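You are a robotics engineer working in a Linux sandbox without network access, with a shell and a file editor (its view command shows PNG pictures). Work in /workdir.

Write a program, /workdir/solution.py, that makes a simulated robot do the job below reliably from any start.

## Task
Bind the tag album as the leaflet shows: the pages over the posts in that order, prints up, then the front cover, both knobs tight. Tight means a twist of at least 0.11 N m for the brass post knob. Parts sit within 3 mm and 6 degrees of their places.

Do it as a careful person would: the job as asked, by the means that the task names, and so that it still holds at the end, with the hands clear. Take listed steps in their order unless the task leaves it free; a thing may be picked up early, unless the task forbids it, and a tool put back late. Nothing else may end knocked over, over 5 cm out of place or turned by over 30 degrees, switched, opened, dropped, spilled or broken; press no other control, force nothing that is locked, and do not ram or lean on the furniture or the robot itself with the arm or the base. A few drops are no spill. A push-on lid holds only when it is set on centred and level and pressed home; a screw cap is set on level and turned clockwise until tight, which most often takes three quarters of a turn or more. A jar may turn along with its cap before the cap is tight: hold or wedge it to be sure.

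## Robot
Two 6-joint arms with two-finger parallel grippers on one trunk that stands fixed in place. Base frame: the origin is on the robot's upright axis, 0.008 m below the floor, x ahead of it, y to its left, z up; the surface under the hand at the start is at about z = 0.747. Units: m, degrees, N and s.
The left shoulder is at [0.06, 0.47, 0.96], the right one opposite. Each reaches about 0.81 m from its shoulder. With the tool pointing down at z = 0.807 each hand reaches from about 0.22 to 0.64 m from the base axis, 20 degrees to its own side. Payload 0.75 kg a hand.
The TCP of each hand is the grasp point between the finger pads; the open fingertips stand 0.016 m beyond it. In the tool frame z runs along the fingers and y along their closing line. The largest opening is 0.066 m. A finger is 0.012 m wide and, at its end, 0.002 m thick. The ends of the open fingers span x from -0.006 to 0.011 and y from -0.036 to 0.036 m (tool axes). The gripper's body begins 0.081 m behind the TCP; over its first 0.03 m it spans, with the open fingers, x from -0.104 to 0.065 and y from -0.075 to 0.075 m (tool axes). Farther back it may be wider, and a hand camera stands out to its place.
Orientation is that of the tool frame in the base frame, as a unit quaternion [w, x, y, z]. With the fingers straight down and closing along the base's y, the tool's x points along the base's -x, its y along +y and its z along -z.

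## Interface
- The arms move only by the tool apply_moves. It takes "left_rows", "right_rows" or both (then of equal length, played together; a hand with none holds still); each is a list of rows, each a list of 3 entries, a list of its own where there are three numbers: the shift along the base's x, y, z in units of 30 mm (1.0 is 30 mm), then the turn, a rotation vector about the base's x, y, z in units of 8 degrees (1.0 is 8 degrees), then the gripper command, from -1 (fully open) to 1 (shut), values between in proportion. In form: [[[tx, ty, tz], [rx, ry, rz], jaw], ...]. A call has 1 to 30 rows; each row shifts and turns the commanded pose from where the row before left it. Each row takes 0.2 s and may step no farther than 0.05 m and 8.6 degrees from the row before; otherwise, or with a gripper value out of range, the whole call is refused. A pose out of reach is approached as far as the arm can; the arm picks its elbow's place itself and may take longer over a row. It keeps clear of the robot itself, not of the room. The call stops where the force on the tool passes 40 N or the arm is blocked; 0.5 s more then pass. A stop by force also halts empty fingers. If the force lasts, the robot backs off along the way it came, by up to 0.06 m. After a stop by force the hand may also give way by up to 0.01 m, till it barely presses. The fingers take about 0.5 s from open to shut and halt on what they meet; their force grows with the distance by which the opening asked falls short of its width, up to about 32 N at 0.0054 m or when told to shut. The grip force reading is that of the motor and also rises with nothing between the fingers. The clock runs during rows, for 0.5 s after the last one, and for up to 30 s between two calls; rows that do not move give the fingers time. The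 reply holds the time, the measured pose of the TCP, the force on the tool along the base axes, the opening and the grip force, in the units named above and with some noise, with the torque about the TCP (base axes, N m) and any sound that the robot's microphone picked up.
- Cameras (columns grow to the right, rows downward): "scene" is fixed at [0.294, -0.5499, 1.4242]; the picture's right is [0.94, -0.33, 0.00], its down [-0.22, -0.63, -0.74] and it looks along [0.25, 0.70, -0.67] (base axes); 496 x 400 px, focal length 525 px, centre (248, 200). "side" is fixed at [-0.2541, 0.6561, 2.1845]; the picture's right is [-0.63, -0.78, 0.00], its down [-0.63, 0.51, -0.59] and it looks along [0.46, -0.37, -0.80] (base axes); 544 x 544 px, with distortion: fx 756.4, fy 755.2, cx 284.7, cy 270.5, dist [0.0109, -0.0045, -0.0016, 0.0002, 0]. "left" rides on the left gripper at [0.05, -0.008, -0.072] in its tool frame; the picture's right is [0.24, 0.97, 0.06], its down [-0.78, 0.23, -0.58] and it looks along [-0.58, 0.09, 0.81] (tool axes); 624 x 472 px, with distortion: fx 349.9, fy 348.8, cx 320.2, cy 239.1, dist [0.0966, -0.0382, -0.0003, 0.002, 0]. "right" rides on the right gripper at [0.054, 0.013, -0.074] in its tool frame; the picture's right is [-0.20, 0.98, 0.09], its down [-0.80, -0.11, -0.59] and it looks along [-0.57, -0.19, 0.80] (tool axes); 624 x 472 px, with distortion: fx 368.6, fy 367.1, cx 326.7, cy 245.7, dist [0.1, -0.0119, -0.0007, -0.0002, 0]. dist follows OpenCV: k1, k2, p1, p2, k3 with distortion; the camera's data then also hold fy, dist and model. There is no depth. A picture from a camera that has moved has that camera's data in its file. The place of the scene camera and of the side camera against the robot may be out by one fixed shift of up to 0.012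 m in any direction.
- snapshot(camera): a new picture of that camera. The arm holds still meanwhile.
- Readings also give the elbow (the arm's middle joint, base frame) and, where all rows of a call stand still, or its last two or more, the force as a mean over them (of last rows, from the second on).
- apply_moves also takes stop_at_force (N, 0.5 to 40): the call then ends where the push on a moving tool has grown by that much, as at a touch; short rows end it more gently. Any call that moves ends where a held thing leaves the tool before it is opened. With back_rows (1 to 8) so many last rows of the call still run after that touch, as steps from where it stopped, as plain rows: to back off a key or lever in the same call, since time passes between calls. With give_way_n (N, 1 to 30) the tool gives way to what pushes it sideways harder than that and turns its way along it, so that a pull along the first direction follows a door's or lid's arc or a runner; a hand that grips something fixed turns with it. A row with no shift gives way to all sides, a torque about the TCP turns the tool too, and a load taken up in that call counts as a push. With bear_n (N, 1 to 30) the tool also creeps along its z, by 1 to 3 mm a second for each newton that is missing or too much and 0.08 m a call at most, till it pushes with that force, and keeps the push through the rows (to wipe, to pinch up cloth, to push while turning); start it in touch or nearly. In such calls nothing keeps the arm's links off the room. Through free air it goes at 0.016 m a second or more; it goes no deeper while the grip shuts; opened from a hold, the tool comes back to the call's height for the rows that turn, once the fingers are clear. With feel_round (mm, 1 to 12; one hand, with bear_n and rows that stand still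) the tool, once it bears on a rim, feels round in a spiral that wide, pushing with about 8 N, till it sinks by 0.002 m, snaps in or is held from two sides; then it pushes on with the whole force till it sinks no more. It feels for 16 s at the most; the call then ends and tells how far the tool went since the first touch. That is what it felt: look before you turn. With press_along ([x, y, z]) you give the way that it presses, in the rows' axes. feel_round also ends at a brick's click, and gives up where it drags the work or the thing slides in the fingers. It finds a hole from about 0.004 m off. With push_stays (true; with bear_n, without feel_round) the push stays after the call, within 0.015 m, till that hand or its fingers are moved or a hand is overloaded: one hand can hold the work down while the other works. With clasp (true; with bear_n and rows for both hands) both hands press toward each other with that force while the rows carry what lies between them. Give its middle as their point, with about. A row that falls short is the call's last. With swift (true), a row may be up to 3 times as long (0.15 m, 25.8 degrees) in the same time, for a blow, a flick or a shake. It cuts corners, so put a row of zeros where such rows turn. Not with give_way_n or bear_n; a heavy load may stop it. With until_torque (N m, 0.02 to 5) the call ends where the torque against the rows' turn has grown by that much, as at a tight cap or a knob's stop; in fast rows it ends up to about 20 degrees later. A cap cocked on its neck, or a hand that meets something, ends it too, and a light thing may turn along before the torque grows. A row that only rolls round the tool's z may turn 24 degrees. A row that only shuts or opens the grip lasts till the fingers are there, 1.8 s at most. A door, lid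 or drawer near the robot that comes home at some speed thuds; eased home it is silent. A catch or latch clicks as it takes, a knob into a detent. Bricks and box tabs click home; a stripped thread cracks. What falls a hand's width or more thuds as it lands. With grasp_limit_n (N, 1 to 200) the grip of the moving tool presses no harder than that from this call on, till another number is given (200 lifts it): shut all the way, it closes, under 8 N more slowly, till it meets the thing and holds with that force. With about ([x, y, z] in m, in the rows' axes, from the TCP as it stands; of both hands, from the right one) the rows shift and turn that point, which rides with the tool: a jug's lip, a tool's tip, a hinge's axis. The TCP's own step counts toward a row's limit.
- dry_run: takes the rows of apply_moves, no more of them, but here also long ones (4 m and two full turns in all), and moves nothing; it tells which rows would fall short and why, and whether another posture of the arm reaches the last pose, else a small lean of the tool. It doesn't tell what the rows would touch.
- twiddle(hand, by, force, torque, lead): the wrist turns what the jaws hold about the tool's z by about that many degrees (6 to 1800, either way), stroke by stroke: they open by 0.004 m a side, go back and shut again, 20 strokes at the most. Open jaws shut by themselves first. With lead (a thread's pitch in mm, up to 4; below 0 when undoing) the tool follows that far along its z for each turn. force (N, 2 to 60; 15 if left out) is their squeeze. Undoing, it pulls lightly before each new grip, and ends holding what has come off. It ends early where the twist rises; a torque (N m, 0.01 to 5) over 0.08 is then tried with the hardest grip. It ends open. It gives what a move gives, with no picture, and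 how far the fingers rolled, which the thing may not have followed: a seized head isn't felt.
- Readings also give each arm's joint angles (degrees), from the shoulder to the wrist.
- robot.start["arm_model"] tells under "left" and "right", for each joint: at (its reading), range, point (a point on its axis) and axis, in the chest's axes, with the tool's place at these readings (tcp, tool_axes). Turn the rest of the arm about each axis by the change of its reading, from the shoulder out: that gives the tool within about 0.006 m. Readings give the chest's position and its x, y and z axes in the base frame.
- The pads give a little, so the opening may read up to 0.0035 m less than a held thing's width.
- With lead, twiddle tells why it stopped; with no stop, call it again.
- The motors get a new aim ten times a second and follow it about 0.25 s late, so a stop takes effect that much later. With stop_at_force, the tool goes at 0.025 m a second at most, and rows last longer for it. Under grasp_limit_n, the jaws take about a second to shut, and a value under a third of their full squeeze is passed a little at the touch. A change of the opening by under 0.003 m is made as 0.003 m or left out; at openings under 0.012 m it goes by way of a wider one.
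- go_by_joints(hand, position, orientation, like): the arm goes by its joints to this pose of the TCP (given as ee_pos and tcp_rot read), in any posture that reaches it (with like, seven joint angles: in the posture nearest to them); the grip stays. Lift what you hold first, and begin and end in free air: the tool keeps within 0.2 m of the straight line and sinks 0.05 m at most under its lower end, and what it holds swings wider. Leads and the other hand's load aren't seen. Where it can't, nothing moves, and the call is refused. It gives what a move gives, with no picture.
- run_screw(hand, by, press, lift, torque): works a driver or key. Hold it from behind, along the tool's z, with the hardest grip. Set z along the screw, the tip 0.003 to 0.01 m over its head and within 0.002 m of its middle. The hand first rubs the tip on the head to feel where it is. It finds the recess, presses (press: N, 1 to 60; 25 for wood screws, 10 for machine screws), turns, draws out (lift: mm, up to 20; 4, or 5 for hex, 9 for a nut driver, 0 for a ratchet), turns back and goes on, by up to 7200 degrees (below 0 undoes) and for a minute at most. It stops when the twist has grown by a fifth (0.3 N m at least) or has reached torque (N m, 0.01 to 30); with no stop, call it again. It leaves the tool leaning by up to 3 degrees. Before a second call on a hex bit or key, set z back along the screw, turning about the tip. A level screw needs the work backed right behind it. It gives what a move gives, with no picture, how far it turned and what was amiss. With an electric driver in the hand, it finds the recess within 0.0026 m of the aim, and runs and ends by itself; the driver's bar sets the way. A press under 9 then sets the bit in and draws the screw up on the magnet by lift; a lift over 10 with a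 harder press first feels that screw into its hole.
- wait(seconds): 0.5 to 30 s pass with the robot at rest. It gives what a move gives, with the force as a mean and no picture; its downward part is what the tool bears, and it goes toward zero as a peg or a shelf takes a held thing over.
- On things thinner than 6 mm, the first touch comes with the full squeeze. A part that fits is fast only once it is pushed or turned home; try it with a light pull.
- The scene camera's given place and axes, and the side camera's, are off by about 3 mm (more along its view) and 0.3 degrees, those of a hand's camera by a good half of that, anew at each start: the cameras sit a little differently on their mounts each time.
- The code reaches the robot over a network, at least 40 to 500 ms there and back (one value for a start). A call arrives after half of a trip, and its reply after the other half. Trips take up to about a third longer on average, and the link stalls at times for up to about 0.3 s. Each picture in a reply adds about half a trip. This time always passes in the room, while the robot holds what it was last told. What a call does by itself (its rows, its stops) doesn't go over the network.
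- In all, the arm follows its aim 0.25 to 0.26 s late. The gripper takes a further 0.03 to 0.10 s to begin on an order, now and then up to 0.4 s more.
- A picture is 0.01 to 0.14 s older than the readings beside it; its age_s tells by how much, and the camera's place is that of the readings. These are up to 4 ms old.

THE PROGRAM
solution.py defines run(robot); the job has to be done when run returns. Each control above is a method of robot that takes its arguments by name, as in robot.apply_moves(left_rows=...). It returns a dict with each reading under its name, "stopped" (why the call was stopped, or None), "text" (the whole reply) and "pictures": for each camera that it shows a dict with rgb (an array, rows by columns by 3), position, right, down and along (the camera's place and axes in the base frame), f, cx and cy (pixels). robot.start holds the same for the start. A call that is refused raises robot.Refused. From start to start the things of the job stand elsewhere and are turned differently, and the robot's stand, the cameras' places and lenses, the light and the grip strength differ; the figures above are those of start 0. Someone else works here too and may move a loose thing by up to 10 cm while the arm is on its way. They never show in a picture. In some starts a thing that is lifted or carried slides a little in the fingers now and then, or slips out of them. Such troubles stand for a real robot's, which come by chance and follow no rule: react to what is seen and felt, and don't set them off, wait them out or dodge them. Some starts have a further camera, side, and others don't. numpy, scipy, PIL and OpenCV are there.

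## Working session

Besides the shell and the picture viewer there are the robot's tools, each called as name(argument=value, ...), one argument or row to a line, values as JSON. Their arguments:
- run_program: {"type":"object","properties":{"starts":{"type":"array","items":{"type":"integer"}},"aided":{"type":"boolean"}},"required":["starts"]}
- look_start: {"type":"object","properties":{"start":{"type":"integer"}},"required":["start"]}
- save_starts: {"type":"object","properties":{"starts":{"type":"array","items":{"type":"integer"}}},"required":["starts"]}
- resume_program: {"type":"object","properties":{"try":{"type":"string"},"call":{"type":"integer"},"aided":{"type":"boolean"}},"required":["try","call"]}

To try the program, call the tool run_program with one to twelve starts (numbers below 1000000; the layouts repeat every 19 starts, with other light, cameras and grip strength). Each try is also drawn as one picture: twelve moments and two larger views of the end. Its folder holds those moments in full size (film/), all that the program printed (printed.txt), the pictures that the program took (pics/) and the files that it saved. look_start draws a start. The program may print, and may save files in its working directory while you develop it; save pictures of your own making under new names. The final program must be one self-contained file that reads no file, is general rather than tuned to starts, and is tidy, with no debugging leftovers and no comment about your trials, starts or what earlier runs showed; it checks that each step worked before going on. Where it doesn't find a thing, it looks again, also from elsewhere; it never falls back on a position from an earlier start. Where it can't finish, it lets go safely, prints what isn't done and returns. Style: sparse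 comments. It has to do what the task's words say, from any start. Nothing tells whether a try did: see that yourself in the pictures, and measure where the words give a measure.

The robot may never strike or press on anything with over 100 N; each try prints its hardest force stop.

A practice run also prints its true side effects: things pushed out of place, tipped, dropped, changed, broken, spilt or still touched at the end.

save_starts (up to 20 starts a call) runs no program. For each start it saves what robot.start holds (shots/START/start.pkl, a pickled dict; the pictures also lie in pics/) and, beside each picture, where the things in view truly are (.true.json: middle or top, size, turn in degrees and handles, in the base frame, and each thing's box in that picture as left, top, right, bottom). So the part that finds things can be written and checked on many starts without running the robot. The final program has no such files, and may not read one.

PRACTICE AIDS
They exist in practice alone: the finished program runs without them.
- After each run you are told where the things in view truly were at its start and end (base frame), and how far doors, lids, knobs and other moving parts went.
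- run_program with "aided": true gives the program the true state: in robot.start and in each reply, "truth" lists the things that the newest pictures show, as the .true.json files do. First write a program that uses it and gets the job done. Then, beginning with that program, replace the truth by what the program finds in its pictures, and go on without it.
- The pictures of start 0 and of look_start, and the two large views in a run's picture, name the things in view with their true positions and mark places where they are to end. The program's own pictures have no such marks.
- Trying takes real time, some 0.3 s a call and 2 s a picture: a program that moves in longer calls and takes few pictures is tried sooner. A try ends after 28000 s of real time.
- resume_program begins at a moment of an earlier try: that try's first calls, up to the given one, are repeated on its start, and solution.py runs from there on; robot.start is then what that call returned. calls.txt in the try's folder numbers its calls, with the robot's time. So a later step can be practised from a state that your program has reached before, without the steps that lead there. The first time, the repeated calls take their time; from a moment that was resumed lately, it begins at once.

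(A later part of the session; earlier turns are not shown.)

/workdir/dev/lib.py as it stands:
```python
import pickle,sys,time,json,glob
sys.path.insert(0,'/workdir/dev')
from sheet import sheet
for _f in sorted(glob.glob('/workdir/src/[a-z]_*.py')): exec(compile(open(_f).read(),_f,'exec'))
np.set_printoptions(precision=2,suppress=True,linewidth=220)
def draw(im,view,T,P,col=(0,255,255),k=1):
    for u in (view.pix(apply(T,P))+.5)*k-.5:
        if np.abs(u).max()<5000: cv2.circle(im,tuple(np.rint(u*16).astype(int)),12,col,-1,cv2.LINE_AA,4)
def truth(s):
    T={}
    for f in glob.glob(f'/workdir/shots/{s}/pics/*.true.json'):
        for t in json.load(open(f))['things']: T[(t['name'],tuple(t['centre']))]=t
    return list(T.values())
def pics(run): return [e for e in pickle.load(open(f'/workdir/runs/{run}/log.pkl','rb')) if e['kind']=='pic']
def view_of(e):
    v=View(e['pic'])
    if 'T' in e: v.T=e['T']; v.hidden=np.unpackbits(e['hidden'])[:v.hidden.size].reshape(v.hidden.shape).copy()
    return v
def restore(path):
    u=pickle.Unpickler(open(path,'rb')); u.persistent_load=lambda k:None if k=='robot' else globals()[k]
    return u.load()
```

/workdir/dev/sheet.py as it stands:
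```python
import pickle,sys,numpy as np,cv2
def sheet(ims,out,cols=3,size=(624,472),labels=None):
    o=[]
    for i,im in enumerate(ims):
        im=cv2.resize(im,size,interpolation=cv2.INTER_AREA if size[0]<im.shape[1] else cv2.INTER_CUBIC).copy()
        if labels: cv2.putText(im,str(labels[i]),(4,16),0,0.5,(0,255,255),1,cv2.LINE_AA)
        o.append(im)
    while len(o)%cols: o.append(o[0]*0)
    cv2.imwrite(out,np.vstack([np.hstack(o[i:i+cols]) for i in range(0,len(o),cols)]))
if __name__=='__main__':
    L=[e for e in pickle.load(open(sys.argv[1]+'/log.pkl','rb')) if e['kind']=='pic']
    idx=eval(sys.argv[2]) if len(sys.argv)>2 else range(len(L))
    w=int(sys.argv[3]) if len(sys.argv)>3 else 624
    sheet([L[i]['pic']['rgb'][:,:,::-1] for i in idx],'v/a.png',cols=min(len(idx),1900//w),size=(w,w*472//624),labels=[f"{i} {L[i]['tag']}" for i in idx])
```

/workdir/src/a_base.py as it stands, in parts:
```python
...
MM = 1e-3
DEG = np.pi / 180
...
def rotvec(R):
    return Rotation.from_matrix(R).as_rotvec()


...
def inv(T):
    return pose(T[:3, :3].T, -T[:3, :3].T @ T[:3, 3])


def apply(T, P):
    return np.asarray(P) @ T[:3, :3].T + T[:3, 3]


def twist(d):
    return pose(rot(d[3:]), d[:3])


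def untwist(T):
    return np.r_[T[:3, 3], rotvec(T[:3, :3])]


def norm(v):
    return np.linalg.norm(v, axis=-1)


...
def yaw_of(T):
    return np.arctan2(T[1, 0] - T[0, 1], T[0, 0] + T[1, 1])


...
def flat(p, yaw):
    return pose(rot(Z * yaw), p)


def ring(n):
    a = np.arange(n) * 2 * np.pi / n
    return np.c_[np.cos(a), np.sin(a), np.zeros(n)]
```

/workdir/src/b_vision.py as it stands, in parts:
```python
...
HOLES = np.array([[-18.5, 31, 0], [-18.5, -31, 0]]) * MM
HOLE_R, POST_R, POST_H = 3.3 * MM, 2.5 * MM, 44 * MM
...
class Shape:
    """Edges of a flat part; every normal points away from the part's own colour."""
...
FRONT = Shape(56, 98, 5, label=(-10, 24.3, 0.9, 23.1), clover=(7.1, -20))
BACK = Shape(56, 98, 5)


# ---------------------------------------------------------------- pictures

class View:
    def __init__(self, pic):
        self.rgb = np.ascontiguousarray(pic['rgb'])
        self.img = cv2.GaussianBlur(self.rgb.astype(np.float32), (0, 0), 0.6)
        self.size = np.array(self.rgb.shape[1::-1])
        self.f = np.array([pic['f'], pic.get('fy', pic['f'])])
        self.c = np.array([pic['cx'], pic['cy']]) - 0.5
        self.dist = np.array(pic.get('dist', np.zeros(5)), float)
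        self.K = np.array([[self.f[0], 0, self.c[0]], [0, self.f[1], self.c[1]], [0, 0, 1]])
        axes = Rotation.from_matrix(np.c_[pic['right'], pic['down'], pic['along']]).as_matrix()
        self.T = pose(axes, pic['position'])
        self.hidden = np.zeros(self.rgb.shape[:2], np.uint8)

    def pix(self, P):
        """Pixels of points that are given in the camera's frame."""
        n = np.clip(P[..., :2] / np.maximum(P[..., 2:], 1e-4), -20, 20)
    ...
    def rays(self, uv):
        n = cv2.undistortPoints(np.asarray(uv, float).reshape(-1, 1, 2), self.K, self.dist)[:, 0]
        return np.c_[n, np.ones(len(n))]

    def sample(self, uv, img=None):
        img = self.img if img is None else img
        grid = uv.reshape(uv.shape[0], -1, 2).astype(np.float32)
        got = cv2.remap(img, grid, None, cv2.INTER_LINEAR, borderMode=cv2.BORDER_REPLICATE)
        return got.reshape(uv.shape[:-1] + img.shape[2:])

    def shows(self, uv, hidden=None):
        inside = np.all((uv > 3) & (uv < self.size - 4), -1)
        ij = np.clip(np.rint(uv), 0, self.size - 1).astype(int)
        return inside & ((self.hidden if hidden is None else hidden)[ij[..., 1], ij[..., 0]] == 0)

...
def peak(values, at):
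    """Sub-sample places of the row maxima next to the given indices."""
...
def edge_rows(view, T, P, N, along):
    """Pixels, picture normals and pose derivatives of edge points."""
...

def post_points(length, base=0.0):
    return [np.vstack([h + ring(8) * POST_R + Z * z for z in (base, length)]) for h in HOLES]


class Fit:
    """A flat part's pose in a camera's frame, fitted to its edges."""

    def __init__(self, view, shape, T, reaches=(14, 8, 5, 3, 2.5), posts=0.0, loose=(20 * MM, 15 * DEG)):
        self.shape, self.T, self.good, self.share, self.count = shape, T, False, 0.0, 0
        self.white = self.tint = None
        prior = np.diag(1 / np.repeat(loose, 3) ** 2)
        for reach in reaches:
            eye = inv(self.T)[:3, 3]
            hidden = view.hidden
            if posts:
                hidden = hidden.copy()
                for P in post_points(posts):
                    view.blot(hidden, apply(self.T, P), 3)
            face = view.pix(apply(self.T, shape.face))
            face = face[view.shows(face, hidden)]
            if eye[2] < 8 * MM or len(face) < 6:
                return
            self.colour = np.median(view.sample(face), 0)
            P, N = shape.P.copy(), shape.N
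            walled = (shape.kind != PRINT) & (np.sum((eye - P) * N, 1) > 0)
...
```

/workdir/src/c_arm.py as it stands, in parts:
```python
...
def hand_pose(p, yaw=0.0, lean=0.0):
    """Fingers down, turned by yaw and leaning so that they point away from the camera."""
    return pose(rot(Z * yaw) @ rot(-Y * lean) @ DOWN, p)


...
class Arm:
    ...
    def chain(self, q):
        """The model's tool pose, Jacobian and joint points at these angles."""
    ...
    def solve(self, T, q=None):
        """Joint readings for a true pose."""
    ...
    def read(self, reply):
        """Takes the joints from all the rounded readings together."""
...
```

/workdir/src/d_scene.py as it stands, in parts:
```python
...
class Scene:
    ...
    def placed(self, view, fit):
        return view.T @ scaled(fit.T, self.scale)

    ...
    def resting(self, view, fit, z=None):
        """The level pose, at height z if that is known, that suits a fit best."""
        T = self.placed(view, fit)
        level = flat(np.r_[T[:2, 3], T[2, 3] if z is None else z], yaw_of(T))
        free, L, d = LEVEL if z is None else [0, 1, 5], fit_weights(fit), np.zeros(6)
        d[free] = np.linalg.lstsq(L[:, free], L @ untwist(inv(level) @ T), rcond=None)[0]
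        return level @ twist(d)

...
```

View /workdir/v/a.png

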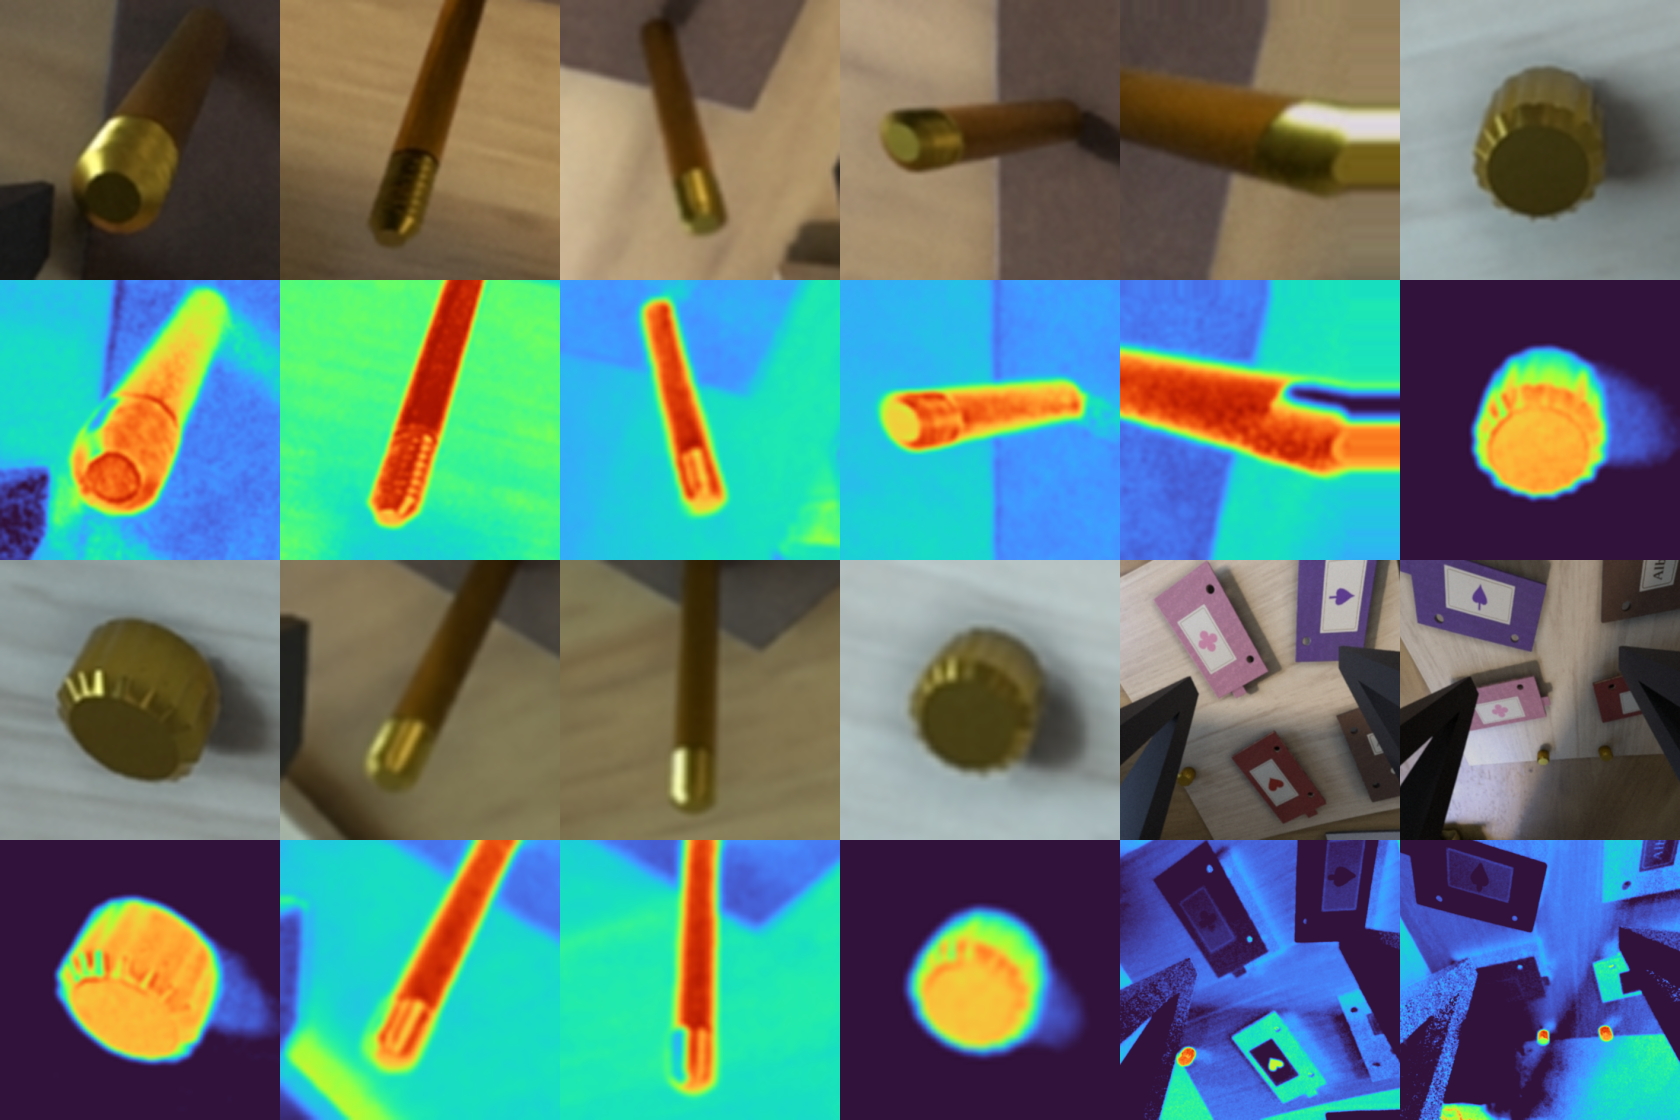

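```bash
cd /workdir && python3 - <<'EOF'
p='/workdir/src/b_vision.py'; s=open(p).read()
s=s.replace("""def post_points(length, base=0.0):
    return [np.vstack([h + ring(8) * POST_R + Z * z for z in (base, length)]) for h in HOLES]


""","")
s=s.replace("""BACK = Shape(56, 98, 5)
""","""BACK = Shape(56, 98, 5)


def turned(*profile):
    return np.vstack([ring(24) * r + Z * z for r, z in profile])


def post_bodies(base, top=POST_H):
    return [h + turned((POST_R, base), (POST_R, top - 1.2 * MM), (1.4 * MM, top)) for h in HOLES]


KNOB_R, KNOB_H = 8.5 * MM, 14 * MM
KNOB = turned((KNOB_R, 0), (KNOB_R, KNOB_H - 2 * MM), (KNOB_R - 1.7 * MM, KNOB_H))
""")
s=s.replace("for P in post_points(posts):","for P in post_bodies(0, posts):")
s=s.replace("loose=(20 * MM, 15 * DEG)):","loose=FREE):")
s=s.replace("prior = np.diag(1 / np.repeat(loose, 3) ** 2)","prior = np.diag(1 / loose ** 2)")
s=s.replace("""class View:
""","""def slack(across, up, tilt, turn):
    \"\"\"How far a fit may stray from its guess, in mm and degrees.\"\"\"
    return np.array([across * MM, across * MM, up * MM, tilt * DEG, tilt * DEG, turn * DEG])


FREE, LYING = slack(20, 20, 15, 15), slack(15, 0.7, 0.2, 15)


class View:
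""")
s=s.replace("""        self.hidden = np.zeros(self.rgb.shape[:2], np.uint8)
""","""        self.hidden = np.zeros(self.rgb.shape[:2], np.uint8)
        r, g, b = cv2.split(self.img + 3)
        self.brass = np.maximum(1 - b / np.minimum((r + g) / 2, 1.35 * np.minimum(r, g)), 0.1)
""")
s+='''

def silhouette(view, T, body):
    """Evenly spaced points on a convex body's outline, with their outward and tangent directions."""
    uv = view.pix(apply(T, body))
    hull = cv2.convexHull(uv.astype(np.float32), returnPoints=False).ravel()
    loop = np.r_[hull, hull[0]]
    run = np.r_[0, np.cumsum(norm(np.diff(uv[loop], axis=0)))]
    at = np.linspace(0, run[-1], 48, endpoint=False)
    P = np.stack([np.interp(at, run, column) for column in body[loop].T], 1)
    return P, P - body.mean(0), np.roll(P, -1, 0) - np.roll(P, 1, 0)


class BrassFit:
    """The pose of brass bodies in the base frame, fitted to their outlines in one or more views."""

    def __init__(self, views, bodies, T, loose, reaches=(12, 8, 5, 3, 3)):
        self.T, self.good, self.share = T, False, 0.0
        prior = np.diag(1 / np.r_[loose, 0.5] ** 2)
        for reach in reaches:
            rows = [self.edges(view, body, reach) for view in views for body in bodies]
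            J, gap, drop, seen = (np.concatenate(column) for column in zip(*rows))
            back, d = np.r_[untwist(inv(self.T) @ T), 0], np.zeros(7)
            for width in (1, 0.6, 0.35, 0.3):
                w = seen * np.clip(drop / 0.25, 0, 1) ** 2 / (1 + ((gap - J @ d) / (reach * width)) ** 2) ** 2 / reach
                d = np.linalg.solve(J.T @ (J * w[:, None]) + prior, J.T @ (w * gap) + prior @ back)
            self.T = self.T @ twist(d[:6])
        hit = seen & (np.abs(gap - J @ d) < 1.3) & (drop > 0.07)
        hits, shown = (x.reshape(len(views), len(bodies), -1).sum((0, 2)) for x in (hit, seen))
        self.hits, self.share, self.swell = hits, hits.sum() / max(shown.sum(), 1), d[6]
        self.good = hits.min() >= 12 and self.share > 0.55 and abs(self.swell) < 2.5

    def edges(self, view, body, reach):
        T = inv(view.T) @ self.T
        uv, normal, J = edge_rows(view, T, *silhouette(view, T, body))
        t = np.arange(-reach - 2, reach + 2.1, 0.5)
        line = uv[:, None] + t[:, None] * normal[:, None]
        drop = -7 * gaussian_filter1d(view.sample(line, view.brass), 1.5, axis=1, order=1) * view.shows(line)
        at = np.argmax(drop / (1 + (t / reach) ** 2), 1)
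        seen = view.shows(uv) & (apply(T, body)[:, 2].min() > 0.01)
        return np.c_[J, np.ones(len(J))], t[0] + peak(drop, at) * 0.5, drop[np.arange(len(at)), at], seen


def brass_spots(view):
    """Rays, in the base frame, to the middles of small brass-coloured patches, with the patches' sizes."""
    spots = []
    for level in (0.8, 0.72, 0.64, 0.56, 0.48, 0.4):
        _, _, stats, middles = cv2.connectedComponentsWithStats(((view.brass > level) & (view.hidden == 0)).astype(np.uint8))
        for area, uv in zip(stats[1:, cv2.CC_STAT_AREA], middles[1:]):
            if 20 < area < 5000:
                spots = [s for s in spots if norm(s[0] - uv) > 4] + [(uv, area)]
    spots.sort(key=lambda s: -s[1])
    return [(view.T[:3, :3] @ view.rays(uv)[0], area / view.f[0] ** 2) for uv, area in spots[:40]]
'''
open(p,'w').write(s)
EOF
cat > dev/t14.py <<'EOF'
exec(open('dev/lib.py').read())
A=pics('008_start14'); sc=restore('runs/008_start14/state_album.pkl'); s=sc.scale
print(s)
for i,B in [(k,flat([.4816,.0967,.7435],95*DEG)) for k in (12,13,14)]+[(k,flat([.297,.005,.743],90*DEG)) for k in range(17,23)]:
    v=view_of(A[i]); t=time.time()
    f=Fit(v,BACK,sc.seen(v,B),posts=POST_H); F=sc.placed(v,f); R=sc.resting(v,f)
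    g=Fit(v,BACK,sc.seen(v,B),posts=POST_H,loose=LYING); G=sc.resting(v,g,B[2,3])
    b=BrassFit([v],[p*s for p in post_bodies(0)],G,slack(5,.01,.01,5))
    c=BrassFit([v],[p*s for p in post_bodies(0)],G,slack(5,3,.01,5))
    o=lambda T:np.r_[T[:3,3]/MM,yaw_of(T)/DEG]
    print(i,'free',o(R),round(f.share,2),'lying',o(G),round(g.share,2),'posts',o(b.T),round(b.share,2),'z free',o(c.T),round(c.share,2),round(c.swell,2),round(time.time()-t,2))
for H in (42,43,44,45,46):
  for ch in (1.2,2):
    out=[]
    for i,B in [(k,flat([.4816,.0967,.7435],95*DEG)) for k in (13,14)]+[(k,flat([.297,.005,.743],90*DEG)) for k in range(17,23)]:
        v=view_of(A[i]); bod=[s*(h + turned((POST_R, 0), (POST_R, (H - ch) * MM), (1.4 * MM, H*MM))) for h in HOLES]
        c=BrassFit([v],bod,B,slack(5,3,.5,5)); out.append(c.share)
    print(H,ch,np.array(out),np.mean(out))
EOF
python3 dev/t14.py
```

```text
0.9976958858246318
12 free [480.9   97.08 743.48  95.24] 0.95 lying [480.91  97.07 743.5   95.25] 0.95 posts [481.5   97.12 743.5   94.77] 0.77 z free [481.06  96.83 744.58  95.22] 0.77 -0.24 0.04
13 free [481.6   96.71 743.5   95.27] 1.0 lying [481.62  96.7  743.5   95.28] 1.0 posts [482.31  96.49 743.5   95.22] 0.85 z free [481.92  96.46 744.71  95.29] 0.85 -0.21 0.04
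14 free [481.79  95.95 743.79  95.16] 0.94 lying [481.78  95.92 743.5   95.16] 0.94 posts [483.11  95.89 743.5   95.47] 0.75 z free [482.07  96.01 745.17  95.23] 0.8 -0.37 0.04
17 free [297.2    5.54 745.98  89.67] 0.74 lying [296.74   5.09 743.    90.04] 0.84 posts [299.     4.93 743.    90.17] 0.71 z free [297.42   5.19 746.16  89.94] 0.84 -0.34 0.04
18 free [296.77   6.24 743.73  89.82] 1.0 lying [296.8    6.47 743.    89.73] 0.85 posts [297.8    6.45 743.    89.71] 0.66 z free [297.19   6.38 745.87  89.8 ] 0.8 -0.26 0.04
19 free [297.05   3.93 741.83  89.85] 0.97 lying [297.12   4.16 743.    89.84] 0.86 posts [297.63   3.84 743.    90.35] 0.92 z free [297.61   3.91 743.16  90.3 ] 0.94 -0.24 0.04
20 free [296.83   8.   744.77  88.75] 0.89 lying [296.84   8.34 743.    88.53] 0.75 posts [298.14   7.72 743.    88.61] 0.88 z free [297.2    7.02 745.86  89.39] 0.97 -0.34 0.04
21 free [297.34   3.73 741.81  89.98] 0.87 lying [297.43   4.42 743.    89.96] 0.73 posts [297.73   6.33 743.    89.44] 0.84 z free [297.17   6.17 746.41  90.48] 0.99 -0.75 0.04
22 free [297.78   5.41 743.06  89.89] 0.92 lying [297.66   5.49 743.    89.81] 0.83 posts [297.19   5.51 743.    89.37] 0.89 z free [297.6    6.01 746.    89.95] 0.95 -0.59 0.04
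42 1.2 [0.85 0.9  0.8  0.72 0.88 0.9  0.92 0.89] 0.85546875
42 2 [0.82 0.84 0.8  0.73 0.9  0.9  0.91 0.89] 0.84765625
43 1.2 [0.88 0.9  0.88 0.82 0.92 0.94 0.96 0.94] 0.90234375
43 2 [0.85 0.84 0.9  0.79 0.9  0.93 0.96 0.88] 0.8802083333333333
44 1.2 [0.86 0.93 0.92 0.83 0.98 0.98 0.98 0.95] 0.9283854166666667
44 2 [0.85 0.91 0.9  0.81 0.92 0.95 0.98 0.95] 0.9075520833333333
45 1.2 [0.88 0.9  0.92 0.83 0.96 1.   0.99 0.95] 0.9270833333333334
45 2 [0.86 0.9  0.89 0.8  0.96 1.   1.   0.95] 0.9192708333333334
46 1.2 [0.83 0.89 0.9  0.79 1.   0.98 0.98 0.93] 0.9114583333333333
46 2 [0.83 0.88 0.91 0.82 0.98 1.   1.   0.95] 0.9205729166666666
```

```bash
cd /workdir && cat > dev/t15.py <<'EOF'
exec(open('dev/lib.py').read())
A=pics('008_start14'); sc=restore('runs/008_start14/state_album.pkl'); s=sc.scale
for i,e in enumerate(A):
    arm=sc.arms[e['side']=='right']; T=View(e['pic']).T@inv(arm.mount); F,J,_=arm.chain(e['q'])
    d=np.r_[T[:3,3]-F[:3,3],rotvec(T[:3,:3]@F[:3,:3].T)]
    print(i,e['side'][0],d[:3]/MM,np.linalg.solve(J,d)/DEG,e['pic'].get('age_s'),np.round(e['q']/DEG))
print({k:v for k,v in A[3]['pic'].items() if k!='rgb'})
EOF
python3 dev/t15.py
```

```text
0 l [ 0.2  -0.31 -0.15] [ 0.    0.    0.02  0.03 -0.13 -0.06] 0.031 [36. 14. 88.  0. 79. 37.]
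1 r [ 0.45 -0.05 -0.62] [-0.04  0.13 -0.06 -0.01 -0.01 -0.04] 0.037 [37. 14. 88. -0. 78. 37.]
2 l [ 0.28 -0.37 -0.7 ] [ 0.05  0.13  0.02 -0.33 -0.18  0.19] 0.034 [ 36.  12. 119. -31.  30.  62.]
3 l [ 0.28 -0.17  0.02] [-0.01  0.25 -0.47  0.06  0.32 -0.29] 0.048 [ 20.  56.  40.   8. 100.  20.]
4 l [ 0.14  0.29 -0.07] [ 0.06  0.1  -0.17 -0.26  0.19  0.24] 0.046 [25. 41. 64.  2. 75. 99.]
5 l [-0.37  0.12 -0.15] [-0.04 -0.03  0.09  0.12 -0.   -0.22] 0.026 [ 19.  33.  78.   2.  67. -56.]
6 l [-0.14  0.11  0.09] [-0.04  0.08 -0.17  0.1   0.24 -0.2 ] 0.024 [  18.   41.   62.    2.   77. -133.]
7 r [ 0.28 -0.03  0.18] [-0.03 -0.   -0.03 -0.01  0.    0.02] 0.022 [ 59.  24.  99. -37.  46.  80.]
8 r [0.78 0.35 0.44] [-0.08  0.48 -0.99  0.17  0.63 -0.03] 0.037 [36. 56. 39.  7. 97. 34.]
9 r [ 0.42 -0.54  0.38] [-0.03  0.11 -0.28 -0.1   0.28  0.09] 0.028 [ 43.  53.  41.  -4.  84. 114.]
10 r [-0.09  0.26 -0.01] [-0.02  0.05 -0.1   0.13  0.09 -0.18] 0.028 [ 38.  40.  67.  -4.  71. -40.]
11 r [-0.21  0.16  0.06] [-0.04  0.07 -0.15  0.2   0.17 -0.1 ] 0.033 [  36.   47.   51.   -4.   79. -117.]
12 l [ 0.99 -1.01 -0.67] [ 0.03  0.48 -0.78 -0.07  0.31  0.02] 0.031 [42. 50. 48.  1. 83. 46.]
13 l [ 0.16 -0.32 -0.38] [ 0.02  0.02  0.04 -0.01 -0.17 -0.02] 0.033 [42. 53. 51.  2. 75. 46.]
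14 l [ 0.14 -0.26 -0.04] [ 0.03  0.1  -0.21 -0.05  0.13  0.01] 0.05 [41. 59. 53.  2. 68. 46.]
15 l [ 0.38 -0.4   0.11] [ 0.01  0.07 -0.17 -0.02  0.04 -0.01] 0.02 [41. 59. 53.  2. 68. 46.]
16 l [-0.29 -0.36 -0.27] [ 0.06  0.04 -0.03 -0.04 -0.    0.04] 0.026 [41. 57. 53.  2. 71. 46.]
17 l [ 0.09 -0.29  0.11] [ 0.01  0.03 -0.08 -0.03  0.03 -0.07] 0.046 [63. 51. 69.  3. 62. 61.]
18 l [-0.09 -0.35 -0.32] [ 0.04 -0.02  0.1  -0.04 -0.22  0.02] 0.022 [63. 44. 68.  2. 67. 62.]
19 l [-0.43  0.43  0.23] [ 0.02 -0.17  0.27 -0.01 -0.18 -0.09] 0.031 [61. 37. 83.  2. 59. 60.]
20 l [ 0.42 -0.9  -0.52] [ 0.01  0.3  -0.48 -0.03  0.19  0.03] 0.022 [65. 51. 57.  2. 72. 64.]
21 l [-0.44  0.12 -0.34] [-0.02 -0.07  0.21  0.15 -0.2  -0.23] 0.031 [ 63.  43.  71.   2.  66. -28.]
22 l [-0.24  0.2   0.04] [-0.06  0.01 -0.02  0.22  0.11 -0.25] 0.033 [  63.   44.   70.    2.   66. -118.]
23 r [0.66 1.38 0.07] [ 0.01  0.24 -0.47 -0.    0.12  0.04] 0.039 [63. 45. 67. -4. 66. 60.]
24 r [0.55 0.87 0.44] [-0.02  0.18 -0.44  0.02  0.18  0.01] 0.031 [65. 55. 50. -4. 72. 61.]
25 r [-0.49 -1.85 -0.05] [-0.04 -0.28  0.55 -0.05 -0.21  0.01] 0.029 [61. 40. 80. -4. 58. 58.]
26 r [-0.12  0.29  0.05] [-0.02 -0.01 -0.    0.15 -0.05 -0.12] 0.044 [ 63.  50.  63.  -4.  65. -30.]
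27 r [-0.29 -0.04  0.24] [-0.05 -0.   -0.05  0.23  0.13 -0.22] 0.039 [  62.   48.   62.   -4.   68. -122.]
{'position': array([0.52, 0.26, 0.94]), 'right': array([-0.23,  0.97, -0.01]), 'down': array([0.94, 0.23, 0.25]), 'along': array([ 0.24,  0.05, -0.97]), 'f': 325.2, 'cx': 310.6, 'cy': 240.0, 'fy': 324.0, 'dist': array([ 0.1 , -0.04,  0.  ,  0.  ,  0.  ]), 'model': 'radial', 'age_s': 0.048}
```

```bash
cd /workdir && cat > dev/t16.py <<'EOF'
exec(open('dev/lib.py').read())
def need(c,yaw,along=0):
    for lean in range(0,60):
        for sg in (1,-1):
            for side in (-90,90):
                T=flat(c,yaw*DEG)@hand_pose([0,-along*np.sign(side),-.005],side*DEG,lean*DEG)
                if all(norm(apply(T,-Z*.216)+Z*h-[.06,.47*sg,.96])<.592 for h in (0,.03)): return lean*int(np.sign(side))
    return 99
for s in range(19):
    T=truth(s); P=[t for t in T if 'album p' in t['name'] or 'front' in t['name']]; b=[t for t in T if 'back' in t['name']][0]
    near=[]
    for t in T:
        if 'board' in t['name']:
            C=apply(flat(t['centre'],t['yaw']*DEG),np.array([[1,1,0],[1,-1,0],[-1,-1,0],[-1,1,0]])*t['size']/2); C=C[np.argsort(C[:,0])[:2]]; near.append(np.round(C[np.argsort(abs(C[:,1])),:2]*1e3).astype(int).tolist())
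    print(s,'album',need(b['centre'],b['yaw']),need(b['centre'],b['yaw'],.02),[l for l in [need(t['centre'],t['yaw']) for t in P] if l],near)
EOF
python3 dev/t16.py
```

```text
0 album -13 -8 [37, 1, 20] [[[421, 206], [409, 384]], [[395, -24], [428, -293]]]
1 album -19 -13 [-9, -6, 13] [[[373, 80], [363, 277]]]
2 album 18 12 [3, -9, 10, -19] [[[409, -192], [422, -432]], [[389, 95], [434, 273]]]
3 album 0 0 [-10, 21, -1] [[[398, 165], [382, 341]]]
4 album -26 -20 [-15, -15, -1, -2] [[[431, 96], [414, 296]], [[404, -118], [418, -374]]]
5 album 20 14 [19, -11, 32] [[[387, -99], [383, -354]], [[441, 126], [461, 314]]]
6 album 13 8 [9, -20, -9] [[[403, -70], [403, -340]], [[413, 94], [381, 293]]]
7 album 0 0 [-9, 38] [[[392, 189], [375, 386]], [[390, 6], [358, -256]]]
8 album -17 -12 [18, 11, 27] [[[394, -106], [460, -355]], [[419, 133], [387, 314]]]
9 album 0 0 [20, -6] [[[390, -46], [405, -326]], [[361, 208], [377, 391]]]
10 album 19 13 [4, 16, -55] [[[344, 177], [395, 369]], [[386, -78], [421, -327]]]
11 album 17 12 [6, 24, 8] [[[410, 125], [378, 305]]]
12 album 33 27 [-16, -30, -9] [[[406, -197], [411, -466]]]
13 album -20 -14 [-28, 7, -17] [[[460, 147], [432, 345]], [[403, -42], [381, -284]]]
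14 album 0 0 [-3, 11, -25] [[[411, 151], [376, 350]], [[358, -49], [398, -305]]]
15 album 8 3 [9, -24, 19] [[[423, -110], [382, -366]], [[426, 119], [466, 304]]]
16 album 9 3 [-24, 25, 7, -11] [[[413, 90], [394, 274]]]
17 album 0 0 [11, -27, 22] [[[384, 86], [443, 267]], [[420, -176], [434, -432]]]
18 album 0 0 [2, 26, -6, 21] [[[391, -100], [480, -358]], [[390, 190], [429, 372]]]
```

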